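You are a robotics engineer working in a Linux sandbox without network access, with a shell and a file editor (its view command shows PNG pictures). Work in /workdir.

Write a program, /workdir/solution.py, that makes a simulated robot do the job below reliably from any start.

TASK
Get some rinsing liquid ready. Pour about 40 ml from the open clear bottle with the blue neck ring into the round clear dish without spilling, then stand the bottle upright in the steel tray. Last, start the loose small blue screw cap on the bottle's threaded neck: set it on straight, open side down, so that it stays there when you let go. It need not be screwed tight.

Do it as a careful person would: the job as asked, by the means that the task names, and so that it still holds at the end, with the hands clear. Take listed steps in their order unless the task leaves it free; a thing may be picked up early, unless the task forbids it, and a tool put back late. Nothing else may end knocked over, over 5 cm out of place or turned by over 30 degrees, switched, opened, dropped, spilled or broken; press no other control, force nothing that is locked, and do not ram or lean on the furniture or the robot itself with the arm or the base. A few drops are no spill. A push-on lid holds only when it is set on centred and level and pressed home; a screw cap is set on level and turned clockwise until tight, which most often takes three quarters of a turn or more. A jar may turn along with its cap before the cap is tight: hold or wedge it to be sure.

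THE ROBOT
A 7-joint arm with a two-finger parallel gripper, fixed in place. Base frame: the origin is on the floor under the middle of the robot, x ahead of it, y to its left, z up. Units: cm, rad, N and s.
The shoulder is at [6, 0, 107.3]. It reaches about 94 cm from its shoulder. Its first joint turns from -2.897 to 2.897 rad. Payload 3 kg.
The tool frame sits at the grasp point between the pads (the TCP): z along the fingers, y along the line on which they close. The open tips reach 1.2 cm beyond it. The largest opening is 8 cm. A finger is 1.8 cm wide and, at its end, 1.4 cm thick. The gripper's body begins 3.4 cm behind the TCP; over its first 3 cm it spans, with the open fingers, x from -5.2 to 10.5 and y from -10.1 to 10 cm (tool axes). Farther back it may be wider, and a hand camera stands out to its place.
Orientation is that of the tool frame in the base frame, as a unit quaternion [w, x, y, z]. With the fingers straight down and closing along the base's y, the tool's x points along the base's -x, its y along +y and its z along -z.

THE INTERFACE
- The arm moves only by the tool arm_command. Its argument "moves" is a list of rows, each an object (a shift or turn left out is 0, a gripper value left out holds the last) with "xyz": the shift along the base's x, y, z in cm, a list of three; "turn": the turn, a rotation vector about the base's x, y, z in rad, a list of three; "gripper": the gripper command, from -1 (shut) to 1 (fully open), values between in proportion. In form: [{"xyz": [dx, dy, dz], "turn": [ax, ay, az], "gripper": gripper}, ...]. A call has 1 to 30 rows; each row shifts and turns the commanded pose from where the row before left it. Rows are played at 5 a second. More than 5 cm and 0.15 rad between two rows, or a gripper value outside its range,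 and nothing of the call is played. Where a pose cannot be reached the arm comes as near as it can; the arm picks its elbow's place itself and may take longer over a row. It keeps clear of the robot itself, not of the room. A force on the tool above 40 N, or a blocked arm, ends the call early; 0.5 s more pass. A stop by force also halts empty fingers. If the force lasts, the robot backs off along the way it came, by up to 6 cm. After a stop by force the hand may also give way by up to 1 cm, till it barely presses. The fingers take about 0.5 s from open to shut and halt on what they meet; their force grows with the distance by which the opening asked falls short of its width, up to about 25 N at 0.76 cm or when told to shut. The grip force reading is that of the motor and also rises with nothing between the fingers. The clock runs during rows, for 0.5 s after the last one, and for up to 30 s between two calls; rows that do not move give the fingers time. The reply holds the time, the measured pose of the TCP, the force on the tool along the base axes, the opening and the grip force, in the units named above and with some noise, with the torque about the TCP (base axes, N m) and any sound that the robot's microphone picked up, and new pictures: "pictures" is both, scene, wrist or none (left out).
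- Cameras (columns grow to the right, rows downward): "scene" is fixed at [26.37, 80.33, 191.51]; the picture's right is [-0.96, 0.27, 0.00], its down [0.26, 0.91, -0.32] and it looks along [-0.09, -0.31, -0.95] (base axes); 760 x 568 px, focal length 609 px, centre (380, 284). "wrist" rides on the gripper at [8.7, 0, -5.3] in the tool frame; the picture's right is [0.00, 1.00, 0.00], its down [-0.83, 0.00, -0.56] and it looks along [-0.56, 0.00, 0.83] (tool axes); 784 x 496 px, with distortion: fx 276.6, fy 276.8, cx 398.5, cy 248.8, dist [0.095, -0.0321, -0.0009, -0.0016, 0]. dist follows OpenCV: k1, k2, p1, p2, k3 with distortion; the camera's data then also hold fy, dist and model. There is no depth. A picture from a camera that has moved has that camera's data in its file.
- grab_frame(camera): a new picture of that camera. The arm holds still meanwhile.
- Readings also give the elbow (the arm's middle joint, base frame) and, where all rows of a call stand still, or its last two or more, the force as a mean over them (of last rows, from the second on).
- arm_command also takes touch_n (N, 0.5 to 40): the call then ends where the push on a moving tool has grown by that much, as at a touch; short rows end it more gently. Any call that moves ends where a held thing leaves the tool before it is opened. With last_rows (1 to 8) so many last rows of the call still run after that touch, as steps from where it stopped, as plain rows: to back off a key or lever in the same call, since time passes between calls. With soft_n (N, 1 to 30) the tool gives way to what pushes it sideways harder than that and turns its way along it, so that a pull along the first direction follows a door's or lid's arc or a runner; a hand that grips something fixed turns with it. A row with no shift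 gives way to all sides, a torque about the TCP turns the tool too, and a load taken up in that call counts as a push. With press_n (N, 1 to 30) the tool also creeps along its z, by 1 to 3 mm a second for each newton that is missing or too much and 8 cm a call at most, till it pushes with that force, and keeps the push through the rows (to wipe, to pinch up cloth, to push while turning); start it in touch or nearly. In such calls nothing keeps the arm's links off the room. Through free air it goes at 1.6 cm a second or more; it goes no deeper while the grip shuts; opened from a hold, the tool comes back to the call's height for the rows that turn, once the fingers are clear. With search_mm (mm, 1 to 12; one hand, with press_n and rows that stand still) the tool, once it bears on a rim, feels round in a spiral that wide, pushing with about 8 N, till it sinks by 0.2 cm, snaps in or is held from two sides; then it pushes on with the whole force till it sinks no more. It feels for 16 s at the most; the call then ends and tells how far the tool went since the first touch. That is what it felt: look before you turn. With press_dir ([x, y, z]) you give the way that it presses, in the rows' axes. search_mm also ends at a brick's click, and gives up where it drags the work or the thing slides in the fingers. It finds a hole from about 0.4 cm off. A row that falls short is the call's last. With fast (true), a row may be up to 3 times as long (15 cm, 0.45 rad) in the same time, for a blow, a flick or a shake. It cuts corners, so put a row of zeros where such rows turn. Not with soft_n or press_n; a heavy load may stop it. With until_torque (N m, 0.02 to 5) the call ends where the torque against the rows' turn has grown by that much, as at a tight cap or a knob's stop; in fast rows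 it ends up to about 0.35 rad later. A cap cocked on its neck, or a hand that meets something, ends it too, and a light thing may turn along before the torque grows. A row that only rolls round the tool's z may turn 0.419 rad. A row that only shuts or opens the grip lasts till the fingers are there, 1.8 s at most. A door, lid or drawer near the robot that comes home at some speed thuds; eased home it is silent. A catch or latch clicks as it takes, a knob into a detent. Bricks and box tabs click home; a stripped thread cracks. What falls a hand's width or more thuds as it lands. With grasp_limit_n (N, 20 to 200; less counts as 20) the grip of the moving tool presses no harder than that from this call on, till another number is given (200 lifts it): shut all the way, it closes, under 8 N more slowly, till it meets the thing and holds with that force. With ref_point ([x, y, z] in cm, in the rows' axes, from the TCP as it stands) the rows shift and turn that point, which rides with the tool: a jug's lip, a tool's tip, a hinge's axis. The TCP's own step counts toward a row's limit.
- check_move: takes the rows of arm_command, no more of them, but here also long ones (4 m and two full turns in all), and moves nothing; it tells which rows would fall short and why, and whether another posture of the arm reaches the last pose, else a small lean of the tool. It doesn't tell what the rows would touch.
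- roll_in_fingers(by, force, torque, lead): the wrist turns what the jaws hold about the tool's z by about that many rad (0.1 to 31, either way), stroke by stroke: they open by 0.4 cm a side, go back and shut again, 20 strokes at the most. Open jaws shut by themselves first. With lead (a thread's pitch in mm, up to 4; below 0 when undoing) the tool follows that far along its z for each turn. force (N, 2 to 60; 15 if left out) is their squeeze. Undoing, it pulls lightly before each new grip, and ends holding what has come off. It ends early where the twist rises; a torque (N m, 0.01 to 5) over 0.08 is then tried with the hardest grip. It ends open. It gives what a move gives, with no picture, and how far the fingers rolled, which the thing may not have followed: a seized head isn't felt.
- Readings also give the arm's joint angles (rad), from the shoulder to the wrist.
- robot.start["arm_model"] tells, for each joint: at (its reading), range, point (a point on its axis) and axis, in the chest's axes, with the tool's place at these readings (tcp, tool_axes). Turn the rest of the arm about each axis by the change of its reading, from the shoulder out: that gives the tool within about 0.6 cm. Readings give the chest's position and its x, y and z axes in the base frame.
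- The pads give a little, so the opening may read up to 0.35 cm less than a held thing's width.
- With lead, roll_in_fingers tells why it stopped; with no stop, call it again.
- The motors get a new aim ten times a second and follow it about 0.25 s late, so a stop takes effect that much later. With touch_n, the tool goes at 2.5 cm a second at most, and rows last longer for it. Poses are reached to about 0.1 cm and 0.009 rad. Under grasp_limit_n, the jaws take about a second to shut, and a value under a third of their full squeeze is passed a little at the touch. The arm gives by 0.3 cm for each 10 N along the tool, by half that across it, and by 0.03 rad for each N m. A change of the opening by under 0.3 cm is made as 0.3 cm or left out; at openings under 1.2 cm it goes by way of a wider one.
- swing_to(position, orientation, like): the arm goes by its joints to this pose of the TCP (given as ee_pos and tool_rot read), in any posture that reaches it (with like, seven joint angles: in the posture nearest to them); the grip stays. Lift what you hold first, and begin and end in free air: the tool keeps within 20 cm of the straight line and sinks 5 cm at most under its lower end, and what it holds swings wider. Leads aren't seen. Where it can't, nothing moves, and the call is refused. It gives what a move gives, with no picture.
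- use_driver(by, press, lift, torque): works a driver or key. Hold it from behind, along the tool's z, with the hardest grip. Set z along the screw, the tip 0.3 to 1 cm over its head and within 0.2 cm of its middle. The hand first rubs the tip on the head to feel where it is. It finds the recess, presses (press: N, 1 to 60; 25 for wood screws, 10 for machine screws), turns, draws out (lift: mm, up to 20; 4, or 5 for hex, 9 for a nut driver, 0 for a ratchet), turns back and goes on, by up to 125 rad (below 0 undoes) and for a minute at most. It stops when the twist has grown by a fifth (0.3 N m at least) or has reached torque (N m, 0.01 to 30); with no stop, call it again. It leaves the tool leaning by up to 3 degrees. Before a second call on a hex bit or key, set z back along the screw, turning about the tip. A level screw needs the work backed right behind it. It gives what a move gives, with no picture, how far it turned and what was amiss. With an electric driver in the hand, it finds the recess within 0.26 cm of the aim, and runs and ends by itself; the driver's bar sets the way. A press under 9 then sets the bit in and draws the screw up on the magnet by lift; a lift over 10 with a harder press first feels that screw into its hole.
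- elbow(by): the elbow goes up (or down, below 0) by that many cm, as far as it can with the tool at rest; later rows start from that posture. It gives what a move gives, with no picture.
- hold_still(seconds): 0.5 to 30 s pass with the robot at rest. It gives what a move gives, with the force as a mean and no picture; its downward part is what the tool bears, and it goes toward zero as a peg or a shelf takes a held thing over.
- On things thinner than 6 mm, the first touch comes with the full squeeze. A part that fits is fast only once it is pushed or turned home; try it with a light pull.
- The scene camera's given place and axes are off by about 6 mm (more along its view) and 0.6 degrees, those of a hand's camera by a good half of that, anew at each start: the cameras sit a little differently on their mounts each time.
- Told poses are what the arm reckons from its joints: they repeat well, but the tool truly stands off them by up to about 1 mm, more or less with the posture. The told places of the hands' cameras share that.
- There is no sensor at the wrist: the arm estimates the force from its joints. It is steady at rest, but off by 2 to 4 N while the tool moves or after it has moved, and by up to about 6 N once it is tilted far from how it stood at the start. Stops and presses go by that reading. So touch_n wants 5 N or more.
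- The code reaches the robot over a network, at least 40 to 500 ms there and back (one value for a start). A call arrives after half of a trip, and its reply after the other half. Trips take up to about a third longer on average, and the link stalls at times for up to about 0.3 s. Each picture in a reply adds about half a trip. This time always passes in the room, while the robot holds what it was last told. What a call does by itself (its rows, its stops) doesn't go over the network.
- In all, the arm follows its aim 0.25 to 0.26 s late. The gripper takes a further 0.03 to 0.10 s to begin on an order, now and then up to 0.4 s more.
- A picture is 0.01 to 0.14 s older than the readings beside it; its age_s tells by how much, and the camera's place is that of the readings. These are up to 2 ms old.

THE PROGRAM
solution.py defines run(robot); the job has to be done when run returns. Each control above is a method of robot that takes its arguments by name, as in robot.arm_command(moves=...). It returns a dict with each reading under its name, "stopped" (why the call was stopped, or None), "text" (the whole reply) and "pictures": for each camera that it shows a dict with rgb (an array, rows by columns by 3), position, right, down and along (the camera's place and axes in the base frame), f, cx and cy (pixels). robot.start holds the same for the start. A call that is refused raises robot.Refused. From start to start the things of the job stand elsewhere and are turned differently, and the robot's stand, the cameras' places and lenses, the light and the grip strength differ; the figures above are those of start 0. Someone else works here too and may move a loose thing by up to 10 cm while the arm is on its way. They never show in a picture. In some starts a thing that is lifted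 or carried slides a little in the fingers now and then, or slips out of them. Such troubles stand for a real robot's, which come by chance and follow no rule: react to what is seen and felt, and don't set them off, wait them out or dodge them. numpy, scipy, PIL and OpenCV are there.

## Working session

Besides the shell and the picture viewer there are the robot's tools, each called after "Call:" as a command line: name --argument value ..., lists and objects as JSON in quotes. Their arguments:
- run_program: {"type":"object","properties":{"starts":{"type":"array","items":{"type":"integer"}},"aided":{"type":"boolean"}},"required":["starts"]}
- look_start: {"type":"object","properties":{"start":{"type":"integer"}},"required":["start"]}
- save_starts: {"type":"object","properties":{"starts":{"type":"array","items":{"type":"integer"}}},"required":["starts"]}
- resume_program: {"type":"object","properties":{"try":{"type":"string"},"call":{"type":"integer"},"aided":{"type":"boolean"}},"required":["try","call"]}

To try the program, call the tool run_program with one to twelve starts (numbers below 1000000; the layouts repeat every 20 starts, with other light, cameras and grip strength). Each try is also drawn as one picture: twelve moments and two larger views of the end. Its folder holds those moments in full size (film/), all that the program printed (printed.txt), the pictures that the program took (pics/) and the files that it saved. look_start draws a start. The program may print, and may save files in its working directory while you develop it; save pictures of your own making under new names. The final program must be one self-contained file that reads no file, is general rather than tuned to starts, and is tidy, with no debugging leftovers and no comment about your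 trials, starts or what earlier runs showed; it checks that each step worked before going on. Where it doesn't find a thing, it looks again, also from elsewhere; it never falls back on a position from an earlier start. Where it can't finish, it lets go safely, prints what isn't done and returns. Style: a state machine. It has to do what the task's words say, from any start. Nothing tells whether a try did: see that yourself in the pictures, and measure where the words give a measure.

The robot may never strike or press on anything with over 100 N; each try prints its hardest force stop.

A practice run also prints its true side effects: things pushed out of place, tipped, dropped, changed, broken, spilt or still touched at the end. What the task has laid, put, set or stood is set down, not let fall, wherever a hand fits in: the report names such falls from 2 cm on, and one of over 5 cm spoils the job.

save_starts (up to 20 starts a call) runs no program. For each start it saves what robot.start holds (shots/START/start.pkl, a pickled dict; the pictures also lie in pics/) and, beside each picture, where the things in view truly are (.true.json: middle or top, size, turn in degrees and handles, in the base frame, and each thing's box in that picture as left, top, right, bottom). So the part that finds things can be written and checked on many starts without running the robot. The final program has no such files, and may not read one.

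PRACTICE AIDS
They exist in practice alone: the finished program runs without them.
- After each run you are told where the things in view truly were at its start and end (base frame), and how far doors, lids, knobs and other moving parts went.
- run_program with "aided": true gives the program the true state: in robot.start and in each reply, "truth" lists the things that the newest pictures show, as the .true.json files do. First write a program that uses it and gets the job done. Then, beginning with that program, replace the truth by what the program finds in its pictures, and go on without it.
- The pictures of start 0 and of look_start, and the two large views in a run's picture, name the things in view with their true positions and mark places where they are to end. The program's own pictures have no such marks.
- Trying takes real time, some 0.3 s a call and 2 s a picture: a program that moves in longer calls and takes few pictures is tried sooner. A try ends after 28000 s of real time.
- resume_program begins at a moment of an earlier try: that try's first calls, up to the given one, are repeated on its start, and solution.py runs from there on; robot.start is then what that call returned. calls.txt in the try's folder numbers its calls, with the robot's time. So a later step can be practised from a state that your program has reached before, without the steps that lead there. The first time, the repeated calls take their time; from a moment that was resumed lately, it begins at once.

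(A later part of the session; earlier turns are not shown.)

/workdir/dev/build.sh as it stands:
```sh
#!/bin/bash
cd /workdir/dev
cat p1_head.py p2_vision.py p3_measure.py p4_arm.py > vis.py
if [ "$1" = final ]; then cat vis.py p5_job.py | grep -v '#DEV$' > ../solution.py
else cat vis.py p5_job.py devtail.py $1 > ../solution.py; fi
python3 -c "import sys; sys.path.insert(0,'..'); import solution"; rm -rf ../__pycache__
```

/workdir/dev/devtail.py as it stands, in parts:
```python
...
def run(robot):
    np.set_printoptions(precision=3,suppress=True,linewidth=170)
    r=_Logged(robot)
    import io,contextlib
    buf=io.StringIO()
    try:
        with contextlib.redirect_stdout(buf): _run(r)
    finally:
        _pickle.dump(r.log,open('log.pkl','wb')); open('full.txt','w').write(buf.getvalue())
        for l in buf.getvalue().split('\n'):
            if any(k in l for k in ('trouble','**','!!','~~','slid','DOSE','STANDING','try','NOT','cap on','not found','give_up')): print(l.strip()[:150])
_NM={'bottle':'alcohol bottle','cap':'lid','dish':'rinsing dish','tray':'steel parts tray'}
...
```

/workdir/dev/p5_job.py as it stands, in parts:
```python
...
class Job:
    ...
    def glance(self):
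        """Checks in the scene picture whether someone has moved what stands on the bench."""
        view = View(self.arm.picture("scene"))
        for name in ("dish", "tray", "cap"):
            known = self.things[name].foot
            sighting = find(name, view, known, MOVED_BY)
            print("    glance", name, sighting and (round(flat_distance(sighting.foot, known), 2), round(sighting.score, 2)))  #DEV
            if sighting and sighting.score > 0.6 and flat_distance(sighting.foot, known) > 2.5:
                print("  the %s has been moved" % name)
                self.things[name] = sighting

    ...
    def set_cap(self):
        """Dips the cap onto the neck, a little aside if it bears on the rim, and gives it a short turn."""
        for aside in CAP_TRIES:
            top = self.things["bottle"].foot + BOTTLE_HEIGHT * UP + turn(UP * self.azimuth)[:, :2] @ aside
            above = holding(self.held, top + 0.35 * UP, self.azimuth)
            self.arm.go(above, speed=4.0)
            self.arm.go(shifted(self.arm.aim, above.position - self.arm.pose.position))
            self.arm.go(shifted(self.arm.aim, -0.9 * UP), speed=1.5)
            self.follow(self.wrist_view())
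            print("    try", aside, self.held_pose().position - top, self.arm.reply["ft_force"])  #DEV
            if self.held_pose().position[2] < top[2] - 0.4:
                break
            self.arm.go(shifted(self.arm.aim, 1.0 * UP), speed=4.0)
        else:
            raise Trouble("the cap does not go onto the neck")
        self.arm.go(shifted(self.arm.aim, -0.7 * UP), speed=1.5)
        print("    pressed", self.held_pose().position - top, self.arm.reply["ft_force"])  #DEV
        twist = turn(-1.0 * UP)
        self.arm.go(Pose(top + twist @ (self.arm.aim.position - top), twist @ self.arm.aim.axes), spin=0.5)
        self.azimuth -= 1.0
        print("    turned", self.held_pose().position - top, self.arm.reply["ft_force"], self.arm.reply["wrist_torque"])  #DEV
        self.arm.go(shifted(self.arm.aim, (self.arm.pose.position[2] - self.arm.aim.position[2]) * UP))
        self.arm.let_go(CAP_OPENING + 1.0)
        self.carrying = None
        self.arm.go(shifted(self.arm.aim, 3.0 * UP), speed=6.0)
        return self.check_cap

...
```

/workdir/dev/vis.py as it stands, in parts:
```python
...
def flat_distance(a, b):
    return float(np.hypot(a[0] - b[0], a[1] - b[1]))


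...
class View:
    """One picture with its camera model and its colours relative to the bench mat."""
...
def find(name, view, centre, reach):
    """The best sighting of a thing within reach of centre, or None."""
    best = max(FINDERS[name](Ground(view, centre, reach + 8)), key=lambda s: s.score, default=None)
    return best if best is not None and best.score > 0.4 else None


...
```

```bash
cd /workdir/dev; grep -E "try|pressed|turned|cap on" ../runs/019_start{3,8,14,12}/full.txt | cut -c9-150; cat t1*.py | grep -n "shots" | head; cat > t32.py <<'E'
import pickle,json,numpy as np
from vis import *
NM={'bottle':'alcohol bottle','cap':'lid','dish':'rinsing dish','tray':'steel parts tray'}
E={k:[] for k in NM}
for k in range(60):
    st=pickle.load(open(f'../shots/{k}/start.pkl','rb'))
    T={t['name']:np.array(t.get('centre',t.get('top'))) for t in json.load(open(f'../shots/{k}/pics/000_scene.true.json'))['things']}
    v=View(st['pictures']['scene'])
    for n in NM:
        s=find(n,v,np.array([6,0,86.]),92)
        if s is None or NM[n] not in T: print(k,n,s,NM[n] in T); continue
        E[n].append((flat_distance(s.foot,T[NM[n]]),s.score))
for n in NM: e=np.array(E[n]); print(n,np.sort(e[:,0])[-5:].round(2),np.sort(e[:,1])[:5].round(2))
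E
python3 t32.py
```

```text
019_start3/full.txt:    try [0. 0.] [ 0.039  0.119 -0.055] [-1.4, -1.7, 10.5]
019_start3/full.txt:    try [0.15 0.  ] [-0.072 -0.007 -0.575] [-1.3, -0.4, -0.1]
019_start3/full.txt:    pressed [-0.032  0.063 -0.975] [-3.2, -1.1, 6.0]
019_start3/full.txt:    turned [ 0.068  0.038 -1.005] [-1.1, -1.1, 5.1] [0.25, 0.12, 0.16]
019_start3/full.txt:    cap on neck [ 0.046  0.163 -0.161] Sighting(foot=array([ 32.372,  43.424, 100.18 ]), yaw=None, score=np.float64(0.9166
019_start3/full.txt:done: start the cap on the neck
019_start8/full.txt:    try [0. 0.] [-0.011  0.075 -0.012] [1.2, -1.7, 9.2]
019_start8/full.txt:    try [0.15 0.  ] [-0.034  0.014 -0.493] [0.6, 0.4, -0.3]
019_start8/full.txt:    pressed [-0.042  0.105 -0.863] [0.7, -0.1, 6.8]
019_start8/full.txt:    turned [ 0.047  0.083 -0.913] [2.3, -0.8, 5.2] [0.01, -0.06, -0.04]
019_start8/full.txt:    cap on neck [ 0.104  0.162 -0.063] Sighting(foot=array([  7.505,  60.157, 100.253]), yaw=None, score=np.float64(0.9166
019_start8/full.txt:done: start the cap on the neck
019_start14/full.txt:    try [0. 0.] [ 0.052  0.033 -0.082] [1.5, -0.8, 8.5]
019_start14/full.txt:    try [0.15 0.  ] [ 0.001 -0.033 -0.562] [0.2, -1.5, 1.5]
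019_start14/full.txt:    pressed [ 0.015  0.055 -0.992] [0.4, -2.0, 6.8]
019_start14/full.txt:    turned [-0.006 -0.103 -1.052] [1.8, -1.5, 4.1] [0.14, 0.08, 0.06]
019_start14/full.txt:    cap on neck [-0.077  0.113 -0.116] Sighting(foot=array([ 38.492,  47.078, 100.229]), yaw=None, score=np.float64(0.916
019_start14/full.txt:done: start the cap on the neck
019_start12/full.txt:    try [0. 0.] [-0.002  0.016 -0.562] [0.3, -0.5, 0.1]
019_start12/full.txt:    pressed [ 0.018  0.006 -1.042] [1.0, -0.4, 4.1]
019_start12/full.txt:    turned [ 0.058  0.019 -1.092] [1.0, -1.2, 3.6] [0.19, 0.1, 0.08]
019_start12/full.txt:    cap on neck [-0.    -0.053 -0.105] Sighting(foot=array([  1.355,  67.594, 100.261]), yaw=None, score=np.float64(0.930
019_start12/full.txt:done: start the cap on the neck
4:d=pickle.load(open('../shots/0/start.pkl','rb')); a=Arm(d)
6:    e=pickle.load(open(f'../shots/{s}/start.pkl','rb'))
113:    st=pickle.load(open(f'../shots/{k}/start.pkl','rb'))
134:    st=pickle.load(open(f'../shots/{k}/start.pkl','rb')); p=st['pictures']['scene']
139:    st=pickle.load(open(f'../shots/{k}/start.pkl','rb')); m=Kinematics(st)
149:st=pickle.load(open(f'../shots/0/start.pkl','rb')); m=Kinematics(st)
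154:for k in (1,12,13,15,18,22,23,25,31,41,47,52): J.append(pickle.load(open(f'../shots/{k}/start.pkl','rb'))['joint angles'])
186:st=pickle.load(open(f'../shots/0/start.pkl','rb')); m=Kinematics(st)
223:    st=pickle.load(open(f'../shots/{k}/start.pkl','rb'))
235:print([k for k in range(60) if (lambda st:Kinematics(st).behind_mast(np.array(st['joint angles'])))(pickle.load(open(f'../shots/{k}/start.pkl','rb')))])
bottle [1.96 2.   2.18 2.24 2.55] [0.8  0.82 0.83 0.83 0.84]
cap [1.98 2.03 2.44 2.71 2.89] [1. 1. 1. 1. 1.]
dish [2.22 2.33 2.45 2.54 2.78] [0.66 0.67 0.71 0.71 0.72]
tray [1.98 1.98 2.52 2.81 2.87] [0.54 0.67 0.7  0.71 0.74]
```

```bash
cd /workdir/dev; sed -i 's/flat_distance(sighting.foot, known) > 2.5:/flat_distance(sighting.foot, known) > 3.5:/; s/top\[2\] - 0.4:/top[2] - 0.32:/' p5_job.py; sed -i "s/'not found','give_up')/'not found','give_up','been moved')/; s/if 'out of reach' in rep\['text'\] and name!='check_move': print('   !!',\[l for l in rep\['text'\].split('\\\\n') if 'reach' in l\])/if ('out of reach' in rep['text'] or 'leant' in rep['text']) and name!='check_move': print('   !!',len(s.log)-1,[l for l in rep['text'].split('\\\\n') if 'reach' in l or 'leant' in l])/" devtail.py; grep -n "leant\|been moved" devtail.py; ./build.sh
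```

```text
24:            if ('out of reach' in rep['text'] or 'leant' in rep['text']) and name!='check_move': print('   !!',len(s.log)-1,[l for l in rep['text'].split('\n') if 'reach' in l or 'leant' in l])
42:            if any(k in l for k in ('trouble','**','!!','~~','slid','DOSE','STANDING','try','NOT','cap on','not found','give_up','been moved')): print(l.strip()[:150])
```

Call:
run_program --starts '[0,4,7,8,9,12,15,17,18,19,13,35]' --aided true

```text
start 0: the program ran to its end; ended at 217 s after 134 calls; force stops 0; side effects: none; picture: runs/020_start0/film.png
truly, at the start (base frame, cm): alcohol bottle middle [26.5, 78.0, 93.4], turned -134.0 degrees; rinsing dish middle [44.3, 67.2, 88.0], turned -74.0 degrees; steel parts tray top [-1.6, 65.6, 86.3], turned 97.0 degrees; lid middle [12.0, 65.0, 86.8], turned 0.0 degrees
truly, at the end (base frame, cm): alcohol bottle middle [-1.8, 65.8, 93.8], turned -145.0 degrees; rinsing dish middle [44.3, 67.2, 88.0], turned -74.0 degrees; steel parts tray top [-1.6, 65.6, 86.3], turned 97.0 degrees; lid middle [-1.8, 65.8, 101.0], turned -55.0 degrees; steel parts tray middle [-1.6, 65.6, 87.1], turned 99.0 degrees; marker pen middle [-5.5, 83.5, 86.9], turned 4.0 degrees; green circuit board middle [10.0, 86.0, 86.7], turned 5.0 degrees; aluminium work block middle [-5.0, 91.0, 87.0], turned 20.0 degrees; wire splice middle [23.0, 85.5, 86.3], turned -5.0 degrees; precision screwdriver middle [-1.7, 98.5, 86.8], turned -66.0 degrees; blue circuit board middle [10.0, 97.0, 86.7], turned 12.0 degrees
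truly, parts that move: carton lid turns from 0 (shut) to 120 (open) degrees: -0 at the start, -0 to -0 on the way, -0 at the end; cell charger button slides from 0 (shut) to 2 (open) mm: -0 at the start, -0 to -0 on the way, -0 at the end; cell tester button slides from 0 (shut) to 2 (open) mm: -0 at the start, -0 to -0 on the way, -0 at the end
DOSE tilt 84.61 from 7.34 got 6.06 bias 0.22
DOSE tilt 85.87 from 6.06 got 5.62 bias 0.49
DOSE tilt 86.22 from 5.62 got 5.40 bias 0.34
STANDING poured 45.0
try [0. 0.] [-0.047  0.013 -0.534] [1.4, -0.1, -1.2]
cap on neck [-0.251  0.084 -0.011]
done: start the cap on the neck

start 4: the program ran to its end; ended at 156 s after 123 calls; force stops 0; side effects: none; picture: runs/020_start4/film.png
truly, at the start (base frame, cm): alcohol bottle middle [16.0, 70.5, 93.4], turned 170.0 degrees; rinsing dish middle [37.3, 69.0, 88.0], turned 149.0 degrees; steel parts tray top [1.8, 68.6, 86.3], turned 3.0 degrees; lid middle [7.0, 60.0, 86.8], turned 0.0 degrees
truly, at the end (base frame, cm): alcohol bottle middle [0.3, 68.5, 93.8], turned 157.0 degrees; rinsing dish middle [37.3, 69.0, 88.0], turned 149.0 degrees; lid middle [0.3, 68.5, 101.0], turned -62.0 degrees; steel parts tray middle [1.8, 68.6, 87.1], turned 5.0 degrees; green circuit board middle [5.0, 81.0, 86.7], turned 5.0 degrees; marker pen middle [-10.5, 78.5, 86.9], turned 4.0 degrees; aluminium work block middle [-10.0, 86.0, 87.0], turned 20.0 degrees; wire splice middle [18.0, 80.5, 86.3], turned -5.0 degrees; blue circuit board middle [5.0, 92.0, 86.7], turned 12.0 degrees; precision screwdriver middle [-6.7, 93.5, 86.8], turned -66.0 degrees
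truly, parts that move: carton lid turns from 0 (shut) to 120 (open) degrees: -0 at the start, -0 to -0 on the way, -0 at the end; cell charger button slides from 0 (shut) to 2 (open) mm: -0 at the start, -0 to -0 on the way, -0 at the end; cell tester button slides from 0 (shut) to 2 (open) mm: -0 at the start, -0 to -0 on the way, -0 at the end
DOSE tilt 84.74 from 7.34 got 6.00 bias 0.21
DOSE tilt 85.86 from 6.00 got 5.54 bias 0.30
STANDING poured 37.4
try [0. 0.] [ 0.023 -0.03  -0.542] [-0.8, -0.1, -0.1]
cap on neck [-0.019 -0.032 -0.085]
done: start the cap on the neck

start 7: the program ran to its end; ended at 149 s after 113 calls; force stops 0; side effects: none; picture: runs/020_start7/film.png
truly, at the start (base frame, cm): alcohol bottle middle [25.2, 53.6, 93.4], turned -16.0 degrees; rinsing dish middle [30.8, 70.3, 88.0], turned -22.0 degrees; steel parts tray top [12.1, 70.8, 86.3], turned -9.0 degrees; lid middle [12.0, 60.0, 86.8], turned 0.0 degrees
truly, at the end (base frame, cm): alcohol bottle middle [10.6, 71.0, 93.8], turned -2.0 degrees; rinsing dish middle [30.8, 70.3, 88.0], turned -21.0 degrees; lid middle [10.6, 71.0, 101.0], turned -49.0 degrees; steel parts tray middle [12.1, 70.8, 87.1], turned -7.0 degrees; green circuit board middle [10.0, 81.0, 86.7], turned 5.0 degrees; wire splice middle [23.0, 80.5, 86.3], turned -5.0 degrees; marker pen middle [-5.5, 78.5, 86.9], turned 4.0 degrees; aluminium work block middle [-5.0, 86.0, 87.0], turned 20.0 degrees; blue circuit board middle [10.0, 92.0, 86.7], turned 12.0 degrees; precision screwdriver middle [-1.7, 93.5, 86.8], turned -66.0 degrees; red circuit board middle [21.0, 95.0, 86.7], turned -8.0 degrees; cell charger button middle [12.8, 102.5, 88.2], slid to -0.0 (shut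 0.0, open 0.2); precision screwdriver middle [38.5, 87.1, 86.8], turned -104.0 degrees; insulating tape middle [33.0, 97.0, 86.9], turned 0.0 degrees
truly, parts that move: cell tester button slides from 0 (shut) to 2 (open) mm: -0 at the start, -0 to -0 on the way, -0 at the end; hot air gun switch turns from -12 (shut) to 12 (open) degrees: -12 at the start, -12 to -12 on the way, -12 at the end; cell charger button slides from 0 (shut) to 2 (open) mm: -0 at the start, -0 to -0 on the way, -0 at the end
DOSE tilt 85.04 from 7.26 got 5.92 bias 0.33
DOSE tilt 85.99 from 5.92 got 5.24 bias -0.24
STANDING poured 42.5
the cap has slid by 0.28 cm
try [0. 0.] [-0.008  0.082 -0.01 ] [0.8, 0.2, 7.2]
try [0.15 0.  ] [-0.088  0.062 -0.63 ] [0.8, 0.7, -0.3]
cap on neck [ 0.151  0.135 -0.135]
done: start the cap on the neck

start 8: the program ran to its end; ended at 239 s after 139 calls; force stops 0; side effects: none; picture: runs/020_start8/film.png
truly, at the start (base frame, cm): alcohol bottle middle [27.9, 57.2, 93.4], turned -96.0 degrees; rinsing dish middle [51.7, 50.9, 88.0], turned -178.0 degrees; steel parts tray top [8.8, 58.2, 86.3], turned -94.0 degrees; lid middle [17.0, 55.0, 86.8], turned 0.0 degrees; steel parts tray middle [8.8, 58.2, 87.1], turned -92.0 degrees; wire splice middle [28.0, 75.5, 86.3], turned -5.0 degrees; green circuit board middle [15.0, 76.0, 86.7], turned 5.0 degrees
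truly, at the end (base frame, cm): alcohol bottle middle [9.1, 59.8, 93.8], turned -88.0 degrees; rinsing dish middle [51.7, 50.9, 88.0], turned -178.0 degrees; steel parts tray top [8.8, 58.2, 86.3], turned -94.0 degrees; lid middle [9.1, 59.8, 101.0], turned -59.0 degrees; steel parts tray middle [8.8, 58.2, 87.1], turned -92.0 degrees; marker pen middle [-0.5, 73.5, 86.9], turned 4.0 degrees; green circuit board middle [15.0, 76.0, 86.7], turned 5.0 degrees; aluminium work block middle [0.0, 81.0, 87.0], turned 20.0 degrees; wire splice middle [28.0, 75.5, 86.3], turned -5.0 degrees; blue circuit board middle [15.0, 87.0, 86.7], turned 12.0 degrees; precision screwdriver middle [3.3, 88.5, 86.8], turned -66.0 degrees
truly, parts that move: cell charger button slides from 0 (shut) to 2 (open) mm: -0 at the start, -0 to -0 on the way, -0 at the end; cell tester button slides from 0 (shut) to 2 (open) mm: -0 at the start, -0 to -0 on the way, -0 at the end
DOSE tilt 84.58 from 7.32 got 5.76 bias -0.48
DOSE tilt 85.05 from 5.76 got 5.70 bias -0.15
DOSE tilt 85.37 from 5.70 got 5.62 bias -0.02
DOSE tilt 85.74 from 5.62 got 5.26 bias -0.46
STANDING poured 40.8
try [0. 0.] [ 0.052  0.059 -0.583] [0.2, 0.0, -1.2]
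cap on neck [-0.021  0.052 -0.076]
done: start the cap on the neck

start 9: the program ran to its end; ended at 173 s after 120 calls; force stops 0; side effects: none; picture: runs/020_start9/film.png
truly, at the start (base frame, cm): alcohol bottle middle [78.6, 15.2, 93.4], turned -151.0 degrees; rinsing dish middle [64.3, 24.9, 88.0], turned 145.0 degrees; steel parts tray top [41.0, 54.3, 86.3], turned 30.0 degrees; lid middle [47.4, 37.5, 86.8], turned -45.0 degrees
truly, at the end (base frame, cm): alcohol bottle middle [42.3, 54.8, 93.8], turned -144.0 degrees; rinsing dish middle [64.3, 24.9, 88.0], turned 145.0 degrees; steel parts tray top [41.0, 54.3, 86.3], turned 29.0 degrees; lid middle [42.3, 54.8, 101.0], turned -98.0 degrees; steel parts tray middle [41.0, 54.3, 87.1], turned 31.0 degrees; marker pen middle [48.1, 63.0, 86.9], turned -41.0 degrees; aluminium work block middle [53.7, 67.9, 87.0], turned -25.0 degrees; green circuit board middle [60.8, 53.8, 86.7], turned -40.0 degrees; precision screwdriver middle [61.4, 70.9, 86.8], turned -111.0 degrees; blue circuit board middle [68.6, 61.5, 86.7], turned -33.0 degrees; solder wire dispenser middle [47.3, 82.0, 86.7], turned 45.0 degrees; wire splice middle [69.7, 44.2, 86.3], turned -50.0 degrees
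truly, parts that move: cell charger button slides from 0 (shut) to 2 (open) mm: -0 at the start, -0 to -0 on the way, -0 at the end; cell tester button slides from 0 (shut) to 2 (open) mm: -0 at the start, -0 to -0 on the way, -0 at the end; alcohol spray bottle trigger turns from 0 (shut) to 20 (open) degrees: -0 at the start, -0 to -0 on the way, -0 at the end
DOSE tilt 84.54 from 7.30 got 5.98 bias -0.03
DOSE tilt 85.45 from 5.98 got 5.50 bias -0.20
STANDING poured 39.1
try [0. 0.] [-0.028 -0.036 -0.51 ] [-1.1, 0.3, -0.7]
** MOVED bottle (array([42.4, 54.4, 93.8]), 114) -> [42.4 54.8 93.8] call 115 tilt 1
cap on neck [-0.29   0.404 -0.081]
done: start the cap on the neck

start 12: the program ran to its end; ended at 448 s after 260 calls; force stops 0; side effects: none; picture: runs/020_start12/film.png
truly, at the start (base frame, cm): alcohol bottle middle [26.6, 71.1, 93.4], turned -6.0 degrees; rinsing dish middle [60.7, 64.5, 88.0], turned -99.0 degrees; steel parts tray top [1.3, 67.6, 86.3], turned -28.0 degrees; lid middle [12.0, 60.0, 86.8], turned 0.0 degrees
truly, at the end (base frame, cm): alcohol bottle middle [1.3, 67.6, 93.8], turned -5.0 degrees; rinsing dish middle [60.7, 64.5, 88.0], turned -99.0 degrees; lid middle [1.3, 67.6, 101.0], turned -57.0 degrees; steel parts tray middle [1.3, 67.6, 87.1], turned -26.0 degrees; marker pen middle [-5.5, 78.5, 86.9], turned 4.0 degrees; green circuit board middle [10.0, 81.0, 86.7], turned 5.0 degrees; aluminium work block middle [-5.0, 86.0, 87.0], turned 20.0 degrees; precision screwdriver middle [-1.7, 93.5, 86.8], turned -66.0 degrees; wire splice middle [23.0, 80.5, 86.3], turned -5.0 degrees; blue circuit board middle [10.0, 92.0, 86.7], turned 12.0 degrees; solder wire dispenser middle [-19.5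, 91.4, 86.7], turned 90.0 degrees; red circuit board middle [21.0, 95.0, 86.7], turned -8.0 degrees
truly, parts that move: cell charger button slides from 0 (shut) to 2 (open) mm: -0 at the start, -0 to -0 on the way, -0 at the end; cell tester button slides from 0 (shut) to 2 (open) mm: -0 at the start, -0 to -0 on the way, -0 at the end; alcohol spray bottle trigger turns from 0 (shut) to 20 (open) degrees: -0 at the start, -0 to -0 on the way, -0 at the end
the bottle has slid by 0.61 cm
the bottle has slid by 0.28 cm
STANDING poured 25.5
trouble: the arm stopped short: out of reach
trouble: the arm stopped short: out of reach
DOSE tilt 85.46 from 6.08 got 5.58 bias -0.01
DOSE tilt 85.76 from 5.58 got 5.54 bias 0.19
DOSE tilt 86.23 from 5.54 got 5.54 bias 0.66
the bottle has slid by 0.12 cm
STANDING poured 41.2
the bottle has slid by 1.71 cm
trouble: the bottle has slipped down in the fingers
STANDING poured 41.6
STANDING poured 40.4
try [0. 0.] [ 0.032 -0.045 -0.566] [0.9, 0.5, 1.1]
cap on neck [-0.034 -0.007 -0.038]
done: start the cap on the neck

start 15: the program ran to its end; ended at 175 s after 111 calls; force stops 0; side effects: none; picture: runs/020_start15/film.png
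truly, at the start (base frame, cm): alcohol bottle middle [17.7, 61.0, 93.4], turned 146.0 degrees; rinsing dish middle [54.6, 64.4, 88.0], turned 143.0 degrees; steel parts tray top [5.0, 72.0, 86.3], turned -2.0 degrees; lid middle [7.0, 60.0, 86.8], turned 0.0 degrees
truly, at the end (base frame, cm): alcohol bottle middle [5.1, 71.8, 93.8], turned 166.0 degrees; rinsing dish middle [54.6, 64.4, 88.0], turned 143.0 degrees; lid middle [5.1, 71.8, 101.0], turned -50.0 degrees; steel parts tray middle [5.0, 72.0, 87.1], turned 0.0 degrees; green circuit board middle [5.0, 81.0, 86.7], turned 5.0 degrees; wire splice middle [18.0, 80.5, 86.3], turned -5.0 degrees; marker pen middle [-10.5, 78.5, 86.9], turned 4.0 degrees; aluminium work block middle [-10.0, 86.0, 87.0], turned 20.0 degrees; blue circuit board middle [5.0, 92.0, 86.7], turned 12.0 degrees; precision screwdriver middle [-6.7, 93.5, 86.8], turned -66.0 degrees; red circuit board middle [16.0, 95.0, 86.7], turned -8.0 degrees; cell charger button middle [7.8, 102.5, 88.2], slid to -0.0 (shut 0.0, open 0.2); precision screwdriver middle [33.5, 87.1, 86.8], turned -104.0 degrees; insulating tape middle [28.0, 97.0, 86.9], turned 0.0 degrees; cell charger middle [5.0, 106.0, 87.6], turned 0.0 degrees
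truly, parts that move: cell charger button slides from 0 (shut) to 2 (open) mm: -0 at the start, -0 to -0 on the way, -0 at the end; cell tester button slides from 0 (shut) to 2 (open) mm: -0 at the start, -0 to -0 on the way, -0 at the end; alcohol spray bottle trigger turns from 0 (shut) to 20 (open) degrees: -0 at the start, -0 to -0 on the way, -0 at the end
DOSE tilt 84.93 from 7.30 got 5.72 bias -0.23
DOSE tilt 85.63 from 5.72 got 5.50 bias -0.03
STANDING poured 35.3
try [0. 0.] [ 0.014  0.01  -0.569] [1.4, -1.6, 1.9]
cap on neck [-0.105 -0.089 -0.14 ]
done: start the cap on the neck

start 17: the program ran to its end; ended at 157 s after 117 calls; force stops 0; side effects: none; picture: runs/020_start17/film.png
truly, at the start (base frame, cm): alcohol bottle middle [21.8, 72.8, 93.4], turned 65.0 degrees; rinsing dish middle [50.9, 56.5, 88.0], turned -170.0 degrees; steel parts tray top [2.5, 60.7, 86.3], turned 89.0 degrees; lid middle [12.0, 60.0, 86.8], turned 0.0 degrees
truly, at the end (base frame, cm): alcohol bottle middle [2.6, 62.4, 93.8], turned 97.0 degrees; rinsing dish middle [50.9, 56.5, 88.0], turned -170.0 degrees; lid middle [2.6, 62.4, 101.0], turned -73.0 degrees; steel parts tray middle [2.5, 60.7, 87.1], turned 91.0 degrees; marker pen middle [-5.5, 78.5, 86.9], turned 4.0 degrees; green circuit board middle [10.0, 81.0, 86.7], turned 5.0 degrees; aluminium work block middle [-5.0, 86.0, 87.0], turned 20.0 degrees; wire splice middle [23.0, 80.5, 86.3], turned -5.0 degrees; precision screwdriver middle [-1.7, 93.5, 86.8], turned -66.0 degrees; blue circuit board middle [10.0, 92.0, 86.7], turned 12.0 degrees
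truly, parts that move: cell charger button slides from 0 (shut) to 2 (open) mm: -0 at the start, -0 to -0 on the way, -0 at the end; cell tester button slides from 0 (shut) to 2 (open) mm: -0 at the start, -0 to -0 on the way, -0 at the end
DOSE tilt 84.77 from 7.30 got 5.94 bias 0.11
DOSE tilt 85.92 from 5.94 got 5.44 bias 0.13
STANDING poured 40.8
try [0. 0.] [ 0.041 -0.043 -0.569] [0.3, -0.3, 0.5]
cap on neck [ 0.06   0.099 -0.115]
done: start the cap on the neck

start 18: the program ran to its end; ended at 158 s after 113 calls; force stops 0; side effects: none; picture: runs/020_start18/film.png
truly, at the start (base frame, cm): alcohol bottle middle [28.8, 50.6, 93.4], turned 91.0 degrees; rinsing dish middle [48.1, 67.5, 88.0], turned 54.0 degrees; steel parts tray top [4.0, 61.2, 86.3], turned -97.0 degrees; lid middle [12.0, 55.0, 86.8], turned 0.0 degrees; steel parts tray middle [4.0, 61.2, 87.1], turned -95.0 degrees
truly, at the end (base frame, cm): alcohol bottle middle [4.3, 62.9, 93.8], turned 114.0 degrees; rinsing dish middle [48.1, 67.5, 88.0], turned 54.0 degrees; lid middle [4.3, 62.9, 101.0], turned -59.0 degrees; steel parts tray middle [4.0, 61.2, 87.1], turned -95.0 degrees; marker pen middle [-5.5, 73.5, 86.9], turned 4.0 degrees; green circuit board middle [10.0, 76.0, 86.7], turned 5.0 degrees; aluminium work block middle [-5.0, 81.0, 87.0], turned 20.0 degrees; wire splice middle [23.0, 75.5, 86.3], turned -5.0 degrees; blue circuit board middle [10.0, 87.0, 86.7], turned 12.0 degrees; precision screwdriver middle [-1.7, 88.5, 86.8], turned -66.0 degrees; red circuit board middle [21.0, 90.0, 86.7], turned -8.0 degrees
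truly, parts that move: cell tester button slides from 0 (shut) to 2 (open) mm: -0 at the start, -0 to -0 on the way, -0 at the end; cell charger button slides from 0 (shut) to 2 (open) mm: -0 at the start, -0 to -0 on the way, -0 at the end
DOSE tilt 84.38 from 7.30 got 6.20 bias 0.30
** MOVED cap (array([12. , 55. , 86.8]), 43) -> [ 50.  106.   94.9] call 45 tilt 0
** MOVED cap (array([ 50. , 106. ,  94.9]), 45) -> [12.  55.  86.8] call 49 tilt 0
DOSE tilt 86.22 from 6.20 got 5.32 bias 0.16
STANDING poured 40.4
try [0. 0.] [-0.007 -0.032 -0.57 ] [0.4, -0.3, 1.2]
cap on neck [-0.048  0.003 -0.095]
done: start the cap on the neck

start 19: the program ran to its end; ended at 170 s after 138 calls; force stops 0; side effects: none; picture: runs/020_start19/film.png
truly, at the start (base frame, cm): alcohol bottle middle [55.1, 15.3, 93.4], turned 50.0 degrees; rinsing dish middle [75.3, 1.2, 88.0], turned -35.0 degrees; steel parts tray top [29.1, 45.2, 86.3], turned -67.0 degrees; lid middle [43.8, 33.9, 86.8], turned -45.0 degrees; steel parts tray middle [29.1, 45.2, 87.1], turned -65.0 degrees
truly, at the end (base frame, cm): alcohol bottle middle [29.1, 45.2, 93.8], turned 86.0 degrees; rinsing dish middle [75.3, 1.2, 88.0], turned -35.0 degrees; lid middle [29.1, 45.2, 101.0], turned -106.0 degrees; steel parts tray middle [29.1, 45.2, 87.1], turned -65.0 degrees; marker pen middle [44.5, 59.4, 86.9], turned -41.0 degrees; aluminium work block middle [50.2, 64.3, 87.0], turned -25.0 degrees; green circuit board middle [57.3, 50.2, 86.7], turned -40.0 degrees
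truly, parts that move: cell tester button slides from 0 (shut) to 2 (open) mm: -0 at the start, -0 to -0 on the way, -0 at the end; alcohol spray bottle trigger turns from 0 (shut) to 20 (open) degrees: -0 at the start, -0 to -0 on the way, -0 at the end; cell charger button slides from 0 (shut) to 2 (open) mm: -0 at the start, -0 to -0 on the way, -0 at the end; carton lid turns from 0 (shut) to 120 (open) degrees: -0 at the start, -0 to -0 on the way, -0 at the end
DOSE tilt 84.39 from 7.28 got 6.24 bias 0.40
DOSE tilt 86.14 from 6.24 got 5.56 bias 0.62
DOSE tilt 86.44 from 5.56 got 5.42 bias 0.61
STANDING poured 39.9
try [0. 0.] [-0.038 -0.071 -0.622] [0.0, 1.3, 2.2]
cap on neck [-0.019  0.062 -0.125]
done: start the cap on the neck

start 13: the program ran to its end; ended at 162 s after 118 calls; force stops 0; side effects: none; picture: runs/020_start13/film.png
truly, at the start (base frame, cm): alcohol bottle middle [22.5, 60.0, 93.4], turned 178.0 degrees; rinsing dish middle [52.2, 62.0, 88.0], turned -134.0 degrees; steel parts tray top [9.3, 66.8, 86.3], turned -4.0 degrees; lid middle [7.0, 55.0, 86.8], turned 0.0 degrees; steel parts tray middle [9.3, 66.8, 87.1], turned -2.0 degrees
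truly, at the end (base frame, cm): alcohol bottle middle [8.5, 67.3, 93.8], turned -162.0 degrees; rinsing dish middle [52.2, 62.0, 88.0], turned -134.0 degrees; lid middle [8.5, 67.3, 101.0], turned -54.0 degrees; steel parts tray middle [9.3, 66.8, 87.1], turned -2.0 degrees; green circuit board middle [5.0, 76.0, 86.7], turned 5.0 degrees; wire splice middle [18.0, 75.5, 86.3], turned -5.0 degrees; marker pen middle [-10.5, 73.5, 86.9], turned 4.0 degrees; blue circuit board middle [5.0, 87.0, 86.7], turned 12.0 degrees; aluminium work block middle [-10.0, 81.0, 87.0], turned 20.0 degrees; red circuit board middle [16.0, 90.0, 86.7], turned -8.0 degrees; precision screwdriver middle [-6.7, 88.5, 86.8], turned -66.0 degrees; precision screwdriver middle [33.5, 82.1, 86.8], turned -104.0 degrees; cell charger button middle [7.8, 97.5, 88.2], slid to -0.0 (shut 0.0, open 0.2); insulating tape middle [28.0, 92.0, 86.9], turned 0.0 degrees; cell charger middle [5.0, 101.0, 87.6], turned 0.0 degrees
truly, parts that move: cell charger button slides from 0 (shut) to 2 (open) mm: -0 at the start, -0 to -0 on the way, -0 at the end; cell tester button slides from 0 (shut) to 2 (open) mm: -0 at the start, -0 to -0 on the way, -0 at the end; hot air gun switch turns from -12 (shut) to 12 (open) degrees: -12 at the start, -12 to -12 on the way, -12 at the end; alcohol spray bottle trigger turns from 0 (shut) to 20 (open) degrees: -0 at the start, -0 to -0 on the way, -0 at the end
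DOSE tilt 84.96 from 7.26 got 5.86 bias 0.12
DOSE tilt 86.11 from 5.86 got 5.08 bias -0.48
STANDING poured 44.2
try [0. 0.] [-0.037  0.054  0.004] [-0.2, 1.1, 9.2]
try [0.15 0.  ] [ 0.028 -0.04  -0.497] [0.1, 0.7, 1.1]
cap on neck [ 0.014  0.109 -0.074]
done: start the cap on the neck

start 35: the program ran to its end; ended at 303 s after 215 calls; force stops 0; side effects: none; picture: runs/020_start35/film.png
truly, at the start (base frame, cm): alcohol bottle middle [17.7, 61.0, 93.4], turned 146.0 degrees; rinsing dish middle [54.6, 64.4, 88.0], turned 143.0 degrees; steel parts tray top [5.0, 72.0, 86.3], turned -2.0 degrees; lid middle [7.0, 60.0, 86.8], turned 0.0 degrees
truly, at the end (base frame, cm): alcohol bottle middle [5.2, 72.1, 93.8], turned 149.0 degrees; rinsing dish middle [54.6, 64.4, 88.0], turned 143.0 degrees; lid middle [5.2, 72.1, 101.0], turned -50.0 degrees; steel parts tray middle [5.0, 72.0, 87.1], turned 0.0 degrees; green circuit board middle [5.0, 81.0, 86.7], turned 5.0 degrees; wire splice middle [18.0, 80.5, 86.3], turned -5.0 degrees; marker pen middle [-10.5, 78.5, 86.9], turned 4.0 degrees; aluminium work block middle [-10.0, 86.0, 87.0], turned 20.0 degrees; blue circuit board middle [5.0, 92.0, 86.7], turned 12.0 degrees; precision screwdriver middle [-6.7, 93.5, 86.8], turned -66.0 degrees; red circuit board middle [16.0, 95.0, 86.7], turned -8.0 degrees; cell charger button middle [7.8, 102.5, 88.2], slid to -0.0 (shut 0.0, open 0.2); cell charger middle [5.0, 106.0, 87.6], turned 0.0 degrees
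truly, parts that move: cell tester button slides from 0 (shut) to 2 (open) mm: -0 at the start, -0 to -0 on the way, -0 at the end; alcohol spray bottle trigger turns from 0 (shut) to 20 (open) degrees: -0 at the start, -0 to -0 on the way, -0 at the end; cell charger button slides from 0 (shut) to 2 (open) mm: -0 at the start, -0 to -0 on the way, -0 at the end
the bottle has slid by 0.08 cm
STANDING poured 19.1
the bottle has slid by 0.50 cm
DOSE tilt 85.42 from 6.38 got 5.68 bias 0.18
DOSE tilt 86.11 from 5.68 got 5.22 bias -0.17
STANDING poured 42.9
try [0. 0.] [ 0.002  0.01  -0.567] [-0.1, 0.0, 2.4]
cap on neck [-0.05   0.019 -0.073]
done: start the cap on the neck
```

```bash
cd /workdir/dev; wc -l p*.py devtail.py; cat p1_head.py p2_vision.py
```

```text
    68 p1_head.py
   228 p2_vision.py
    75 p3_measure.py
   232 p4_arm.py
   219 p4_v2.py
   689 p5_job.py
   514 p5_old.py
   647 p5_v2.py
    47 devtail.py
  2719 total
"""Pour 40 ml from the bottle into the dish, stand the bottle in the tray, start its cap.

Units are cm, rad, N and s; places are in the robot's base frame unless said otherwise.
"""
from collections import Counter, namedtuple

import cv2
import numpy as np
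from scipy import ndimage
from scipy.optimize import least_squares
from scipy.spatial.transform import Rotation

UP = np.array([0.0, 0.0, 1.0])
BENCH_Z = 86.0

# Shapes of the things; heights count from each thing's foot.
BOTTLE_RADIUS, BOTTLE_HEIGHT = 2.75, 14.8
RING_HEIGHT, RING_RADIUS, RING_ROUNDING = 13.1, 1.395, 0.095
LIQUID_RADIUS = 2.6
CAP_RADIUS, CAP_HEIGHT = 1.475, 1.53
DISH_RADIUS, DISH_FOOT_RADIUS, DISH_HEIGHT = 4.95, 4.5, 4.0
TRAY_HALF, TRAY_HEIGHT, TRAY_FLOOR = np.array([6.5, 4.5]), 2.2, 0.37

Pose = namedtuple("Pose", "position axes")


def unit(v):
    return v / np.linalg.norm(v, axis=-1, keepdims=True)


def turn(vector):
    return Rotation.from_rotvec(vector).as_matrix()


def turn_between(start, end):
    return Rotation.from_matrix(end @ start.T).as_rotvec()


def shifted(pose, shift):
    return Pose(pose.position + shift, pose.axes)


def carried(frame, pose):
    """A pose that is given within frame, in the base frame."""
    return Pose(frame.position + frame.axes @ pose.position, frame.axes @ pose.axes)


def within(frame, pose):
    return Pose((pose.position - frame.position) @ frame.axes, frame.axes.T @ pose.axes)


def heading(angle):
    angle = np.asarray(angle, float)
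    return np.stack([np.cos(angle), np.sin(angle), np.zeros_like(angle)], -1)


def bearing(v):
    return float(np.arctan2(v[1], v[0]))


def flat_distance(a, b):
    return float(np.hypot(a[0] - b[0], a[1] - b[1]))


def ramp(x, zero, one):
    return np.clip((x - zero) / (one - zero), 0.0, 1.0)


# ---------------------------------------------------------------- pictures

def camera_pose(picture):
    u, _, vt = np.linalg.svd(np.c_[picture["right"], picture["down"], picture["along"]])
    return Pose(np.array(picture["position"], float), u @ vt)


class View:
    """One picture with its camera model and its colours relative to the bench mat."""

    def __init__(self, picture, mount=None, pose=None):
        self.told_position, self.told_axes = pose or camera_pose(picture)
        self.focal = np.array([picture["f"], picture.get("fy", picture["f"])], float)
        self.centre = np.array([picture["cx"], picture["cy"]], float)
        self.dist = np.array(picture.get("dist", np.zeros(5)), float)
        self.remount(np.zeros(6) if mount is None else mount)

        rgb = cv2.GaussianBlur(np.asarray(picture["rgb"], np.float32), (0, 0), 0.7)
        log = np.log(rgb + 15)
        blue = (log[..., 2] - log[..., 0] > 0.45) & (log[..., 1] - log[..., 0] > 0.2)
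        mat = np.median(rgb[blue] if blue.any() else rgb.reshape(-1, 3), axis=0)
        log = log - np.log(mat + 15)
        self.light = log.mean(axis=2)
        self.grey = log[..., 0] - log[..., 2]
        self.violet = 0.33 * self.grey - (log[..., 1] - log[..., 2])
        # Linear in the colours and blind to both mat and grey, so blur does not shift its edges.
        self.dye = rgb @ unit(np.cross(np.ones(3), mat) + 1e-6).astype(np.float32) / mat[2]

    def remount(self, mount):
        """Corrects the told camera place by a shift and a turn along its own axes."""
        self.position = self.told_position + self.told_axes @ mount[:3]
        self.axes = self.told_axes @ turn(mount[3:])
        return self

    def project(self, points):
        q = (np.asarray(points) - self.position) @ self.axes
        depth = np.maximum(q[..., 2], 1e-3)
        x, y = q[..., 0] / depth, q[..., 1] / depth
        k1, k2, p1, p2, k3 = self.dist
        r2 = np.minimum(x * x + y * y, 3.0)
        k = 1 + r2 * (k1 + r2 * (k2 + r2 * k3))
        bounded_x, bounded_y = np.clip(x, -2, 2), np.clip(y, -2, 2)
        xy = bounded_x * bounded_y
        u = x * k + 2 * p1 * xy + p2 * (r2 + 2 * bounded_x ** 2)
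        v = y * k + 2 * p2 * xy + p1 * (r2 + 2 * bounded_y ** 2)
        return np.stack([u, v], -1) * self.focal + self.centre

    def shows(self, pixels, border=2):
        rows, columns = self.grey.shape
        return ((pixels >= border) & (pixels <= np.array([columns, rows]) - 1 - border)).all(-1)

    def pixels_per_cm(self, point):
        return self.focal[0] / max((point - self.position) @ self.axes[:, 2], 1.0)


def sample(image, pixels):
    return ndimage.map_coordinates(image, [pixels[..., 1], pixels[..., 0]], order=1, mode="nearest")


class Ground:
    """A square of the bench, onto whose level planes a picture is laid out."""

    STEP = 0.3

    def __init__(self, view, centre, reach):
        self.view = view
        steps = np.arange(-reach, reach + self.STEP, self.STEP)
        self.x, self.y = np.meshgrid(centre[0] + steps, centre[1] + steps)
        self.z = centre[2]
        self.within = np.hypot(self.x - centre[0], self.y - centre[1]) <= reach

    def lay(self, height, *images):
        points = np.stack([self.x, self.y, np.full_like(self.x, self.z + height)], -1)
        pixels = np.clip(self.view.project(points), -9, 9999).astype(np.float32)
        return [cv2.remap(image.astype(np.float32), pixels, None, cv2.INTER_LINEAR) for image in images]

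    def mean(self, layer, reach, region):
        steps = np.arange(-int(reach / self.STEP) - 1, int(reach / self.STEP) + 2) * self.STEP
        kernel = region(*np.meshgrid(steps, steps)).astype(np.float32)
        return cv2.filter2D(layer, -1, kernel / kernel.sum(), borderType=cv2.BORDER_CONSTANT)

    def ring_mean(self, layer, inner, outer):
        return self.mean(layer, outer, lambda x, y: (np.hypot(x, y) >= inner) & (np.hypot(x, y) <= outer))

    def peaks(self, score, least, count=4):
        score = np.where(self.within, score, 0.0)
        for _ in range(count):
            at = np.unravel_index(score.argmax(), score.shape)
            if score[at] < least:
                return
            yield np.array([self.x[at], self.y[at], self.z]), float(score[at]), at
            score[np.hypot(self.x - self.x[at], self.y - self.y[at]) < 4] = 0


def mat_likeness(view):
    return ramp(np.abs(view.grey), 0.3, 0.18) * ramp(np.abs(view.violet), 0.09, 0.05)


def circle(radius, height, count=72):
    return radius * heading(np.linspace(0, 2 * np.pi, count, endpoint=False)) + height * UP


def rounded_box(half, rounding, height):
    around = heading((np.arange(32) + 0.5) * np.pi / 16)
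    return np.sign(around) * np.r_[half - rounding, 0] + rounding * around + height * UP


RING = np.vstack([circle(RING_RADIUS + RING_ROUNDING * np.cos(a), RING_HEIGHT + RING_ROUNDING * np.sin(a))
                  for a in np.linspace(-np.pi / 2, np.pi / 2, 9)])
CAP = np.vstack([circle(CAP_RADIUS, 0), circle(CAP_RADIUS, CAP_HEIGHT)])
DISH = np.vstack([circle(DISH_FOOT_RADIUS, 0), circle(DISH_RADIUS, DISH_HEIGHT)])
TRAY = np.vstack([rounded_box(TRAY_HALF - 0.5, 1.0, 0), rounded_box(TRAY_HALF, 1.3, TRAY_HEIGHT)])

Edges = namedtuple("Edges", "points pixels normals share")
Sighting = namedtuple("Sighting", "foot yaw score")


def trace(view, image, shape, foot, axes, width, least, count=72):
    """Looks for a convex shape's outline, where image falls off outward, within width pixels."""
    corners = view.project(foot + shape @ axes.T)
    hull = cv2.convexHull(corners.astype(np.float32), returnPoints=False)[:, 0]
    hull = np.r_[hull, hull[0]]
    run = np.r_[0, np.cumsum(np.linalg.norm(np.diff(corners[hull], axis=0), axis=1))]
    along = np.linspace(0, run[-1], count, endpoint=False)
    points = np.stack([np.interp(along, run, shape[hull, k]) for k in range(3)], -1)
    pixels = view.project(foot + points @ axes.T)
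    tangents = np.roll(pixels, -1, 0) - np.roll(pixels, 1, 0) + 1e-9
    normals = unit(np.c_[tangents[:, 1], -tangents[:, 0]])
    normals *= np.sign(((pixels - pixels.mean(0)) * normals).sum())
    offsets = np.arange(-width - 2, width + 2.01, 0.125)
    profile = sample(image, pixels[:, None] + offsets[:, None] * normals[:, None])
    fall = -8 * ndimage.gaussian_filter1d(profile, 5, axis=1, order=1)[:, 16:-16]
    offsets = offsets[16:-16]
    best = (fall * (1 - 0.4 * (offsets / width) ** 2)).argmax(1)
    rows = np.arange(count)
    for _ in range(8):
        ahead, behind = np.minimum(best + 1, len(offsets) - 1), np.maximum(best - 1, 0)
        best = np.where(fall[rows, ahead] > fall[rows, best], ahead,
                        np.where(fall[rows, behind] > fall[rows, best], behind, best))
    found = pixels + offsets[best, None] * normals
    good = (fall[rows, best] > least) & (best > 0) & (best < len(offsets) - 1) & view.shows(found)
    return Edges(points[good], found[good], normals[good], good.mean())


def misfit(view, edges, foot, axes):
    return ((view.project(foot + edges.points @ axes.T) - edges.pixels) * edges.normals).sum(1)


def fit_outline(view, image, shape, foot, least, yaw=None, search=0.8):
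    """Shifts an upright shape on the bench (and turns it, if it has a yaw) onto its outline."""
    def pose(x):
        return np.r_[x[:2], foot[2]], turn(UP * (0.0 if yaw is None else yaw + x[2] / 6))

    x = np.r_[foot[:2], 0.0]
    scale = view.pixels_per_cm(foot + shape.mean(0))
    for width in (search, search / 2, search / 4):
        edges = trace(view, image, shape, *pose(x), max(2.5, width * scale), least)
        if edges.share < 0.25:
            return Sighting(foot, yaw, 0.0)
        x = least_squares(lambda x: np.r_[misfit(view, edges, *pose(x)), 0.01 * x[2]], x,
                          loss="soft_l1", f_scale=0.5).x
    close = np.abs(misfit(view, edges, *pose(x))) < max(1.2, 0.15 * scale)
    return Sighting(pose(x)[0], None if yaw is None else yaw + x[2] / 6, edges.share * close.mean())


def bottle_sightings(ground):
    view = ground.view
    violet, = ground.lay(RING_HEIGHT, np.clip(view.violet, -0.02, 0.12))
    beside = np.maximum(ground.ring_mean(violet, 0, 0.7), ground.ring_mean(violet, 1.9, 2.4))
    score = ramp(ground.ring_mean(violet, 1.1, 1.5) - beside, 0.0, 0.07)
    for height in (2.0, 5.0, 8.0):
        clear, = ground.lay(height, ramp(view.grey, 0.15, 0.3))
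        score *= ground.ring_mean(clear, 0, 2.2)
    for foot, value, _ in ground.peaks(score, 0.15):
        fit = fit_outline(view, view.dye, RING, foot, 0.008, search=0.5)
        yield fit._replace(score=np.sqrt(value) * fit.score)


def cap_sightings(ground):
    view = ground.view
    violet, mat = ground.lay(CAP_HEIGHT / 2, ramp(view.violet, 0.06, 0.12), mat_likeness(view))
    score = (ground.ring_mean(violet, 0, 1.2) * (1 - ground.ring_mean(violet, 2.4, 3.2)) ** 3
             * ramp(ground.ring_mean(mat, 2.2, 3.2), -0.2, 0.5))
    for foot, value, _ in ground.peaks(score, 0.4):
        fit = fit_outline(view, view.violet, CAP, foot, 0.008)
        yield fit._replace(score=value * fit.score)


def dish_sightings(ground):
    view = ground.view
    glassy = ramp(view.grey, 0.15, 0.28) * ramp(view.grey, 0.95, 0.75) * ramp(np.abs(view.violet), 0.1, 0.06)
    glassy, mat = ground.lay(DISH_HEIGHT / 2, glassy, mat_likeness(view))
    score = (ground.ring_mean(glassy, 0, 4.2) * (1 - ground.ring_mean(glassy, 5.4, 7.0))
             * ramp(ground.ring_mean(mat, 5.6, 7.0), 0.0, 0.5))
    for foot, value, _ in ground.peaks(score, 0.35):
        fit = fit_outline(view, np.minimum(view.grey, 0.6), DISH, foot, 0.025, search=1.5)
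        yield fit._replace(score=np.sqrt(value) * fit.score)


def tray_sightings(ground):
    view = ground.view
    steel = (ramp(view.grey, 0.55, 0.7) * ramp(view.grey, 1.5, 1.3)
             * ramp(np.abs(view.violet + 0.06), 0.14, 0.09))
    bright, steel, mat = ground.lay(TRAY_HEIGHT / 2, ramp(view.light, -0.6, -0.2), steel, mat_likeness(view))
    yaws = np.arange(12) * np.pi / 12
    scores = []
    for yaw in yaws:
        def beyond(x, y):
            return np.maximum(np.abs(x * np.cos(yaw) + y * np.sin(yaw)) - TRAY_HALF[0],
                              np.abs(y * np.cos(yaw) - x * np.sin(yaw)) - TRAY_HALF[1])
        scores.append(ground.mean(steel, 8, lambda x, y: beyond(x, y) < -0.3) ** 2
                      * ground.mean(mat, 10, lambda x, y: np.abs(beyond(x, y) - 1.1) < 0.6))
    score = np.max(scores, 0) * ramp(ground.ring_mean(bright, 0, 3.5), 0.1, 0.6)
    for foot, value, at in ground.peaks(score, 0.25):
        yaw = yaws[np.argmax([s[at] for s in scores])]
        fit = fit_outline(view, np.minimum(view.grey, 1.0), TRAY, foot, 0.06, yaw, search=1.5)
        yield fit._replace(score=np.sqrt(value) * fit.score)


FINDERS = {"bottle": bottle_sightings, "cap": cap_sightings, "dish": dish_sightings, "tray": tray_sightings}


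def find(name, view, centre, reach):
    """The best sighting of a thing within reach of centre, or None."""
    best = max(FINDERS[name](Ground(view, centre, reach + 8)), key=lambda s: s.score, default=None)
    return best if best is not None and best.score > 0.4 else None
```

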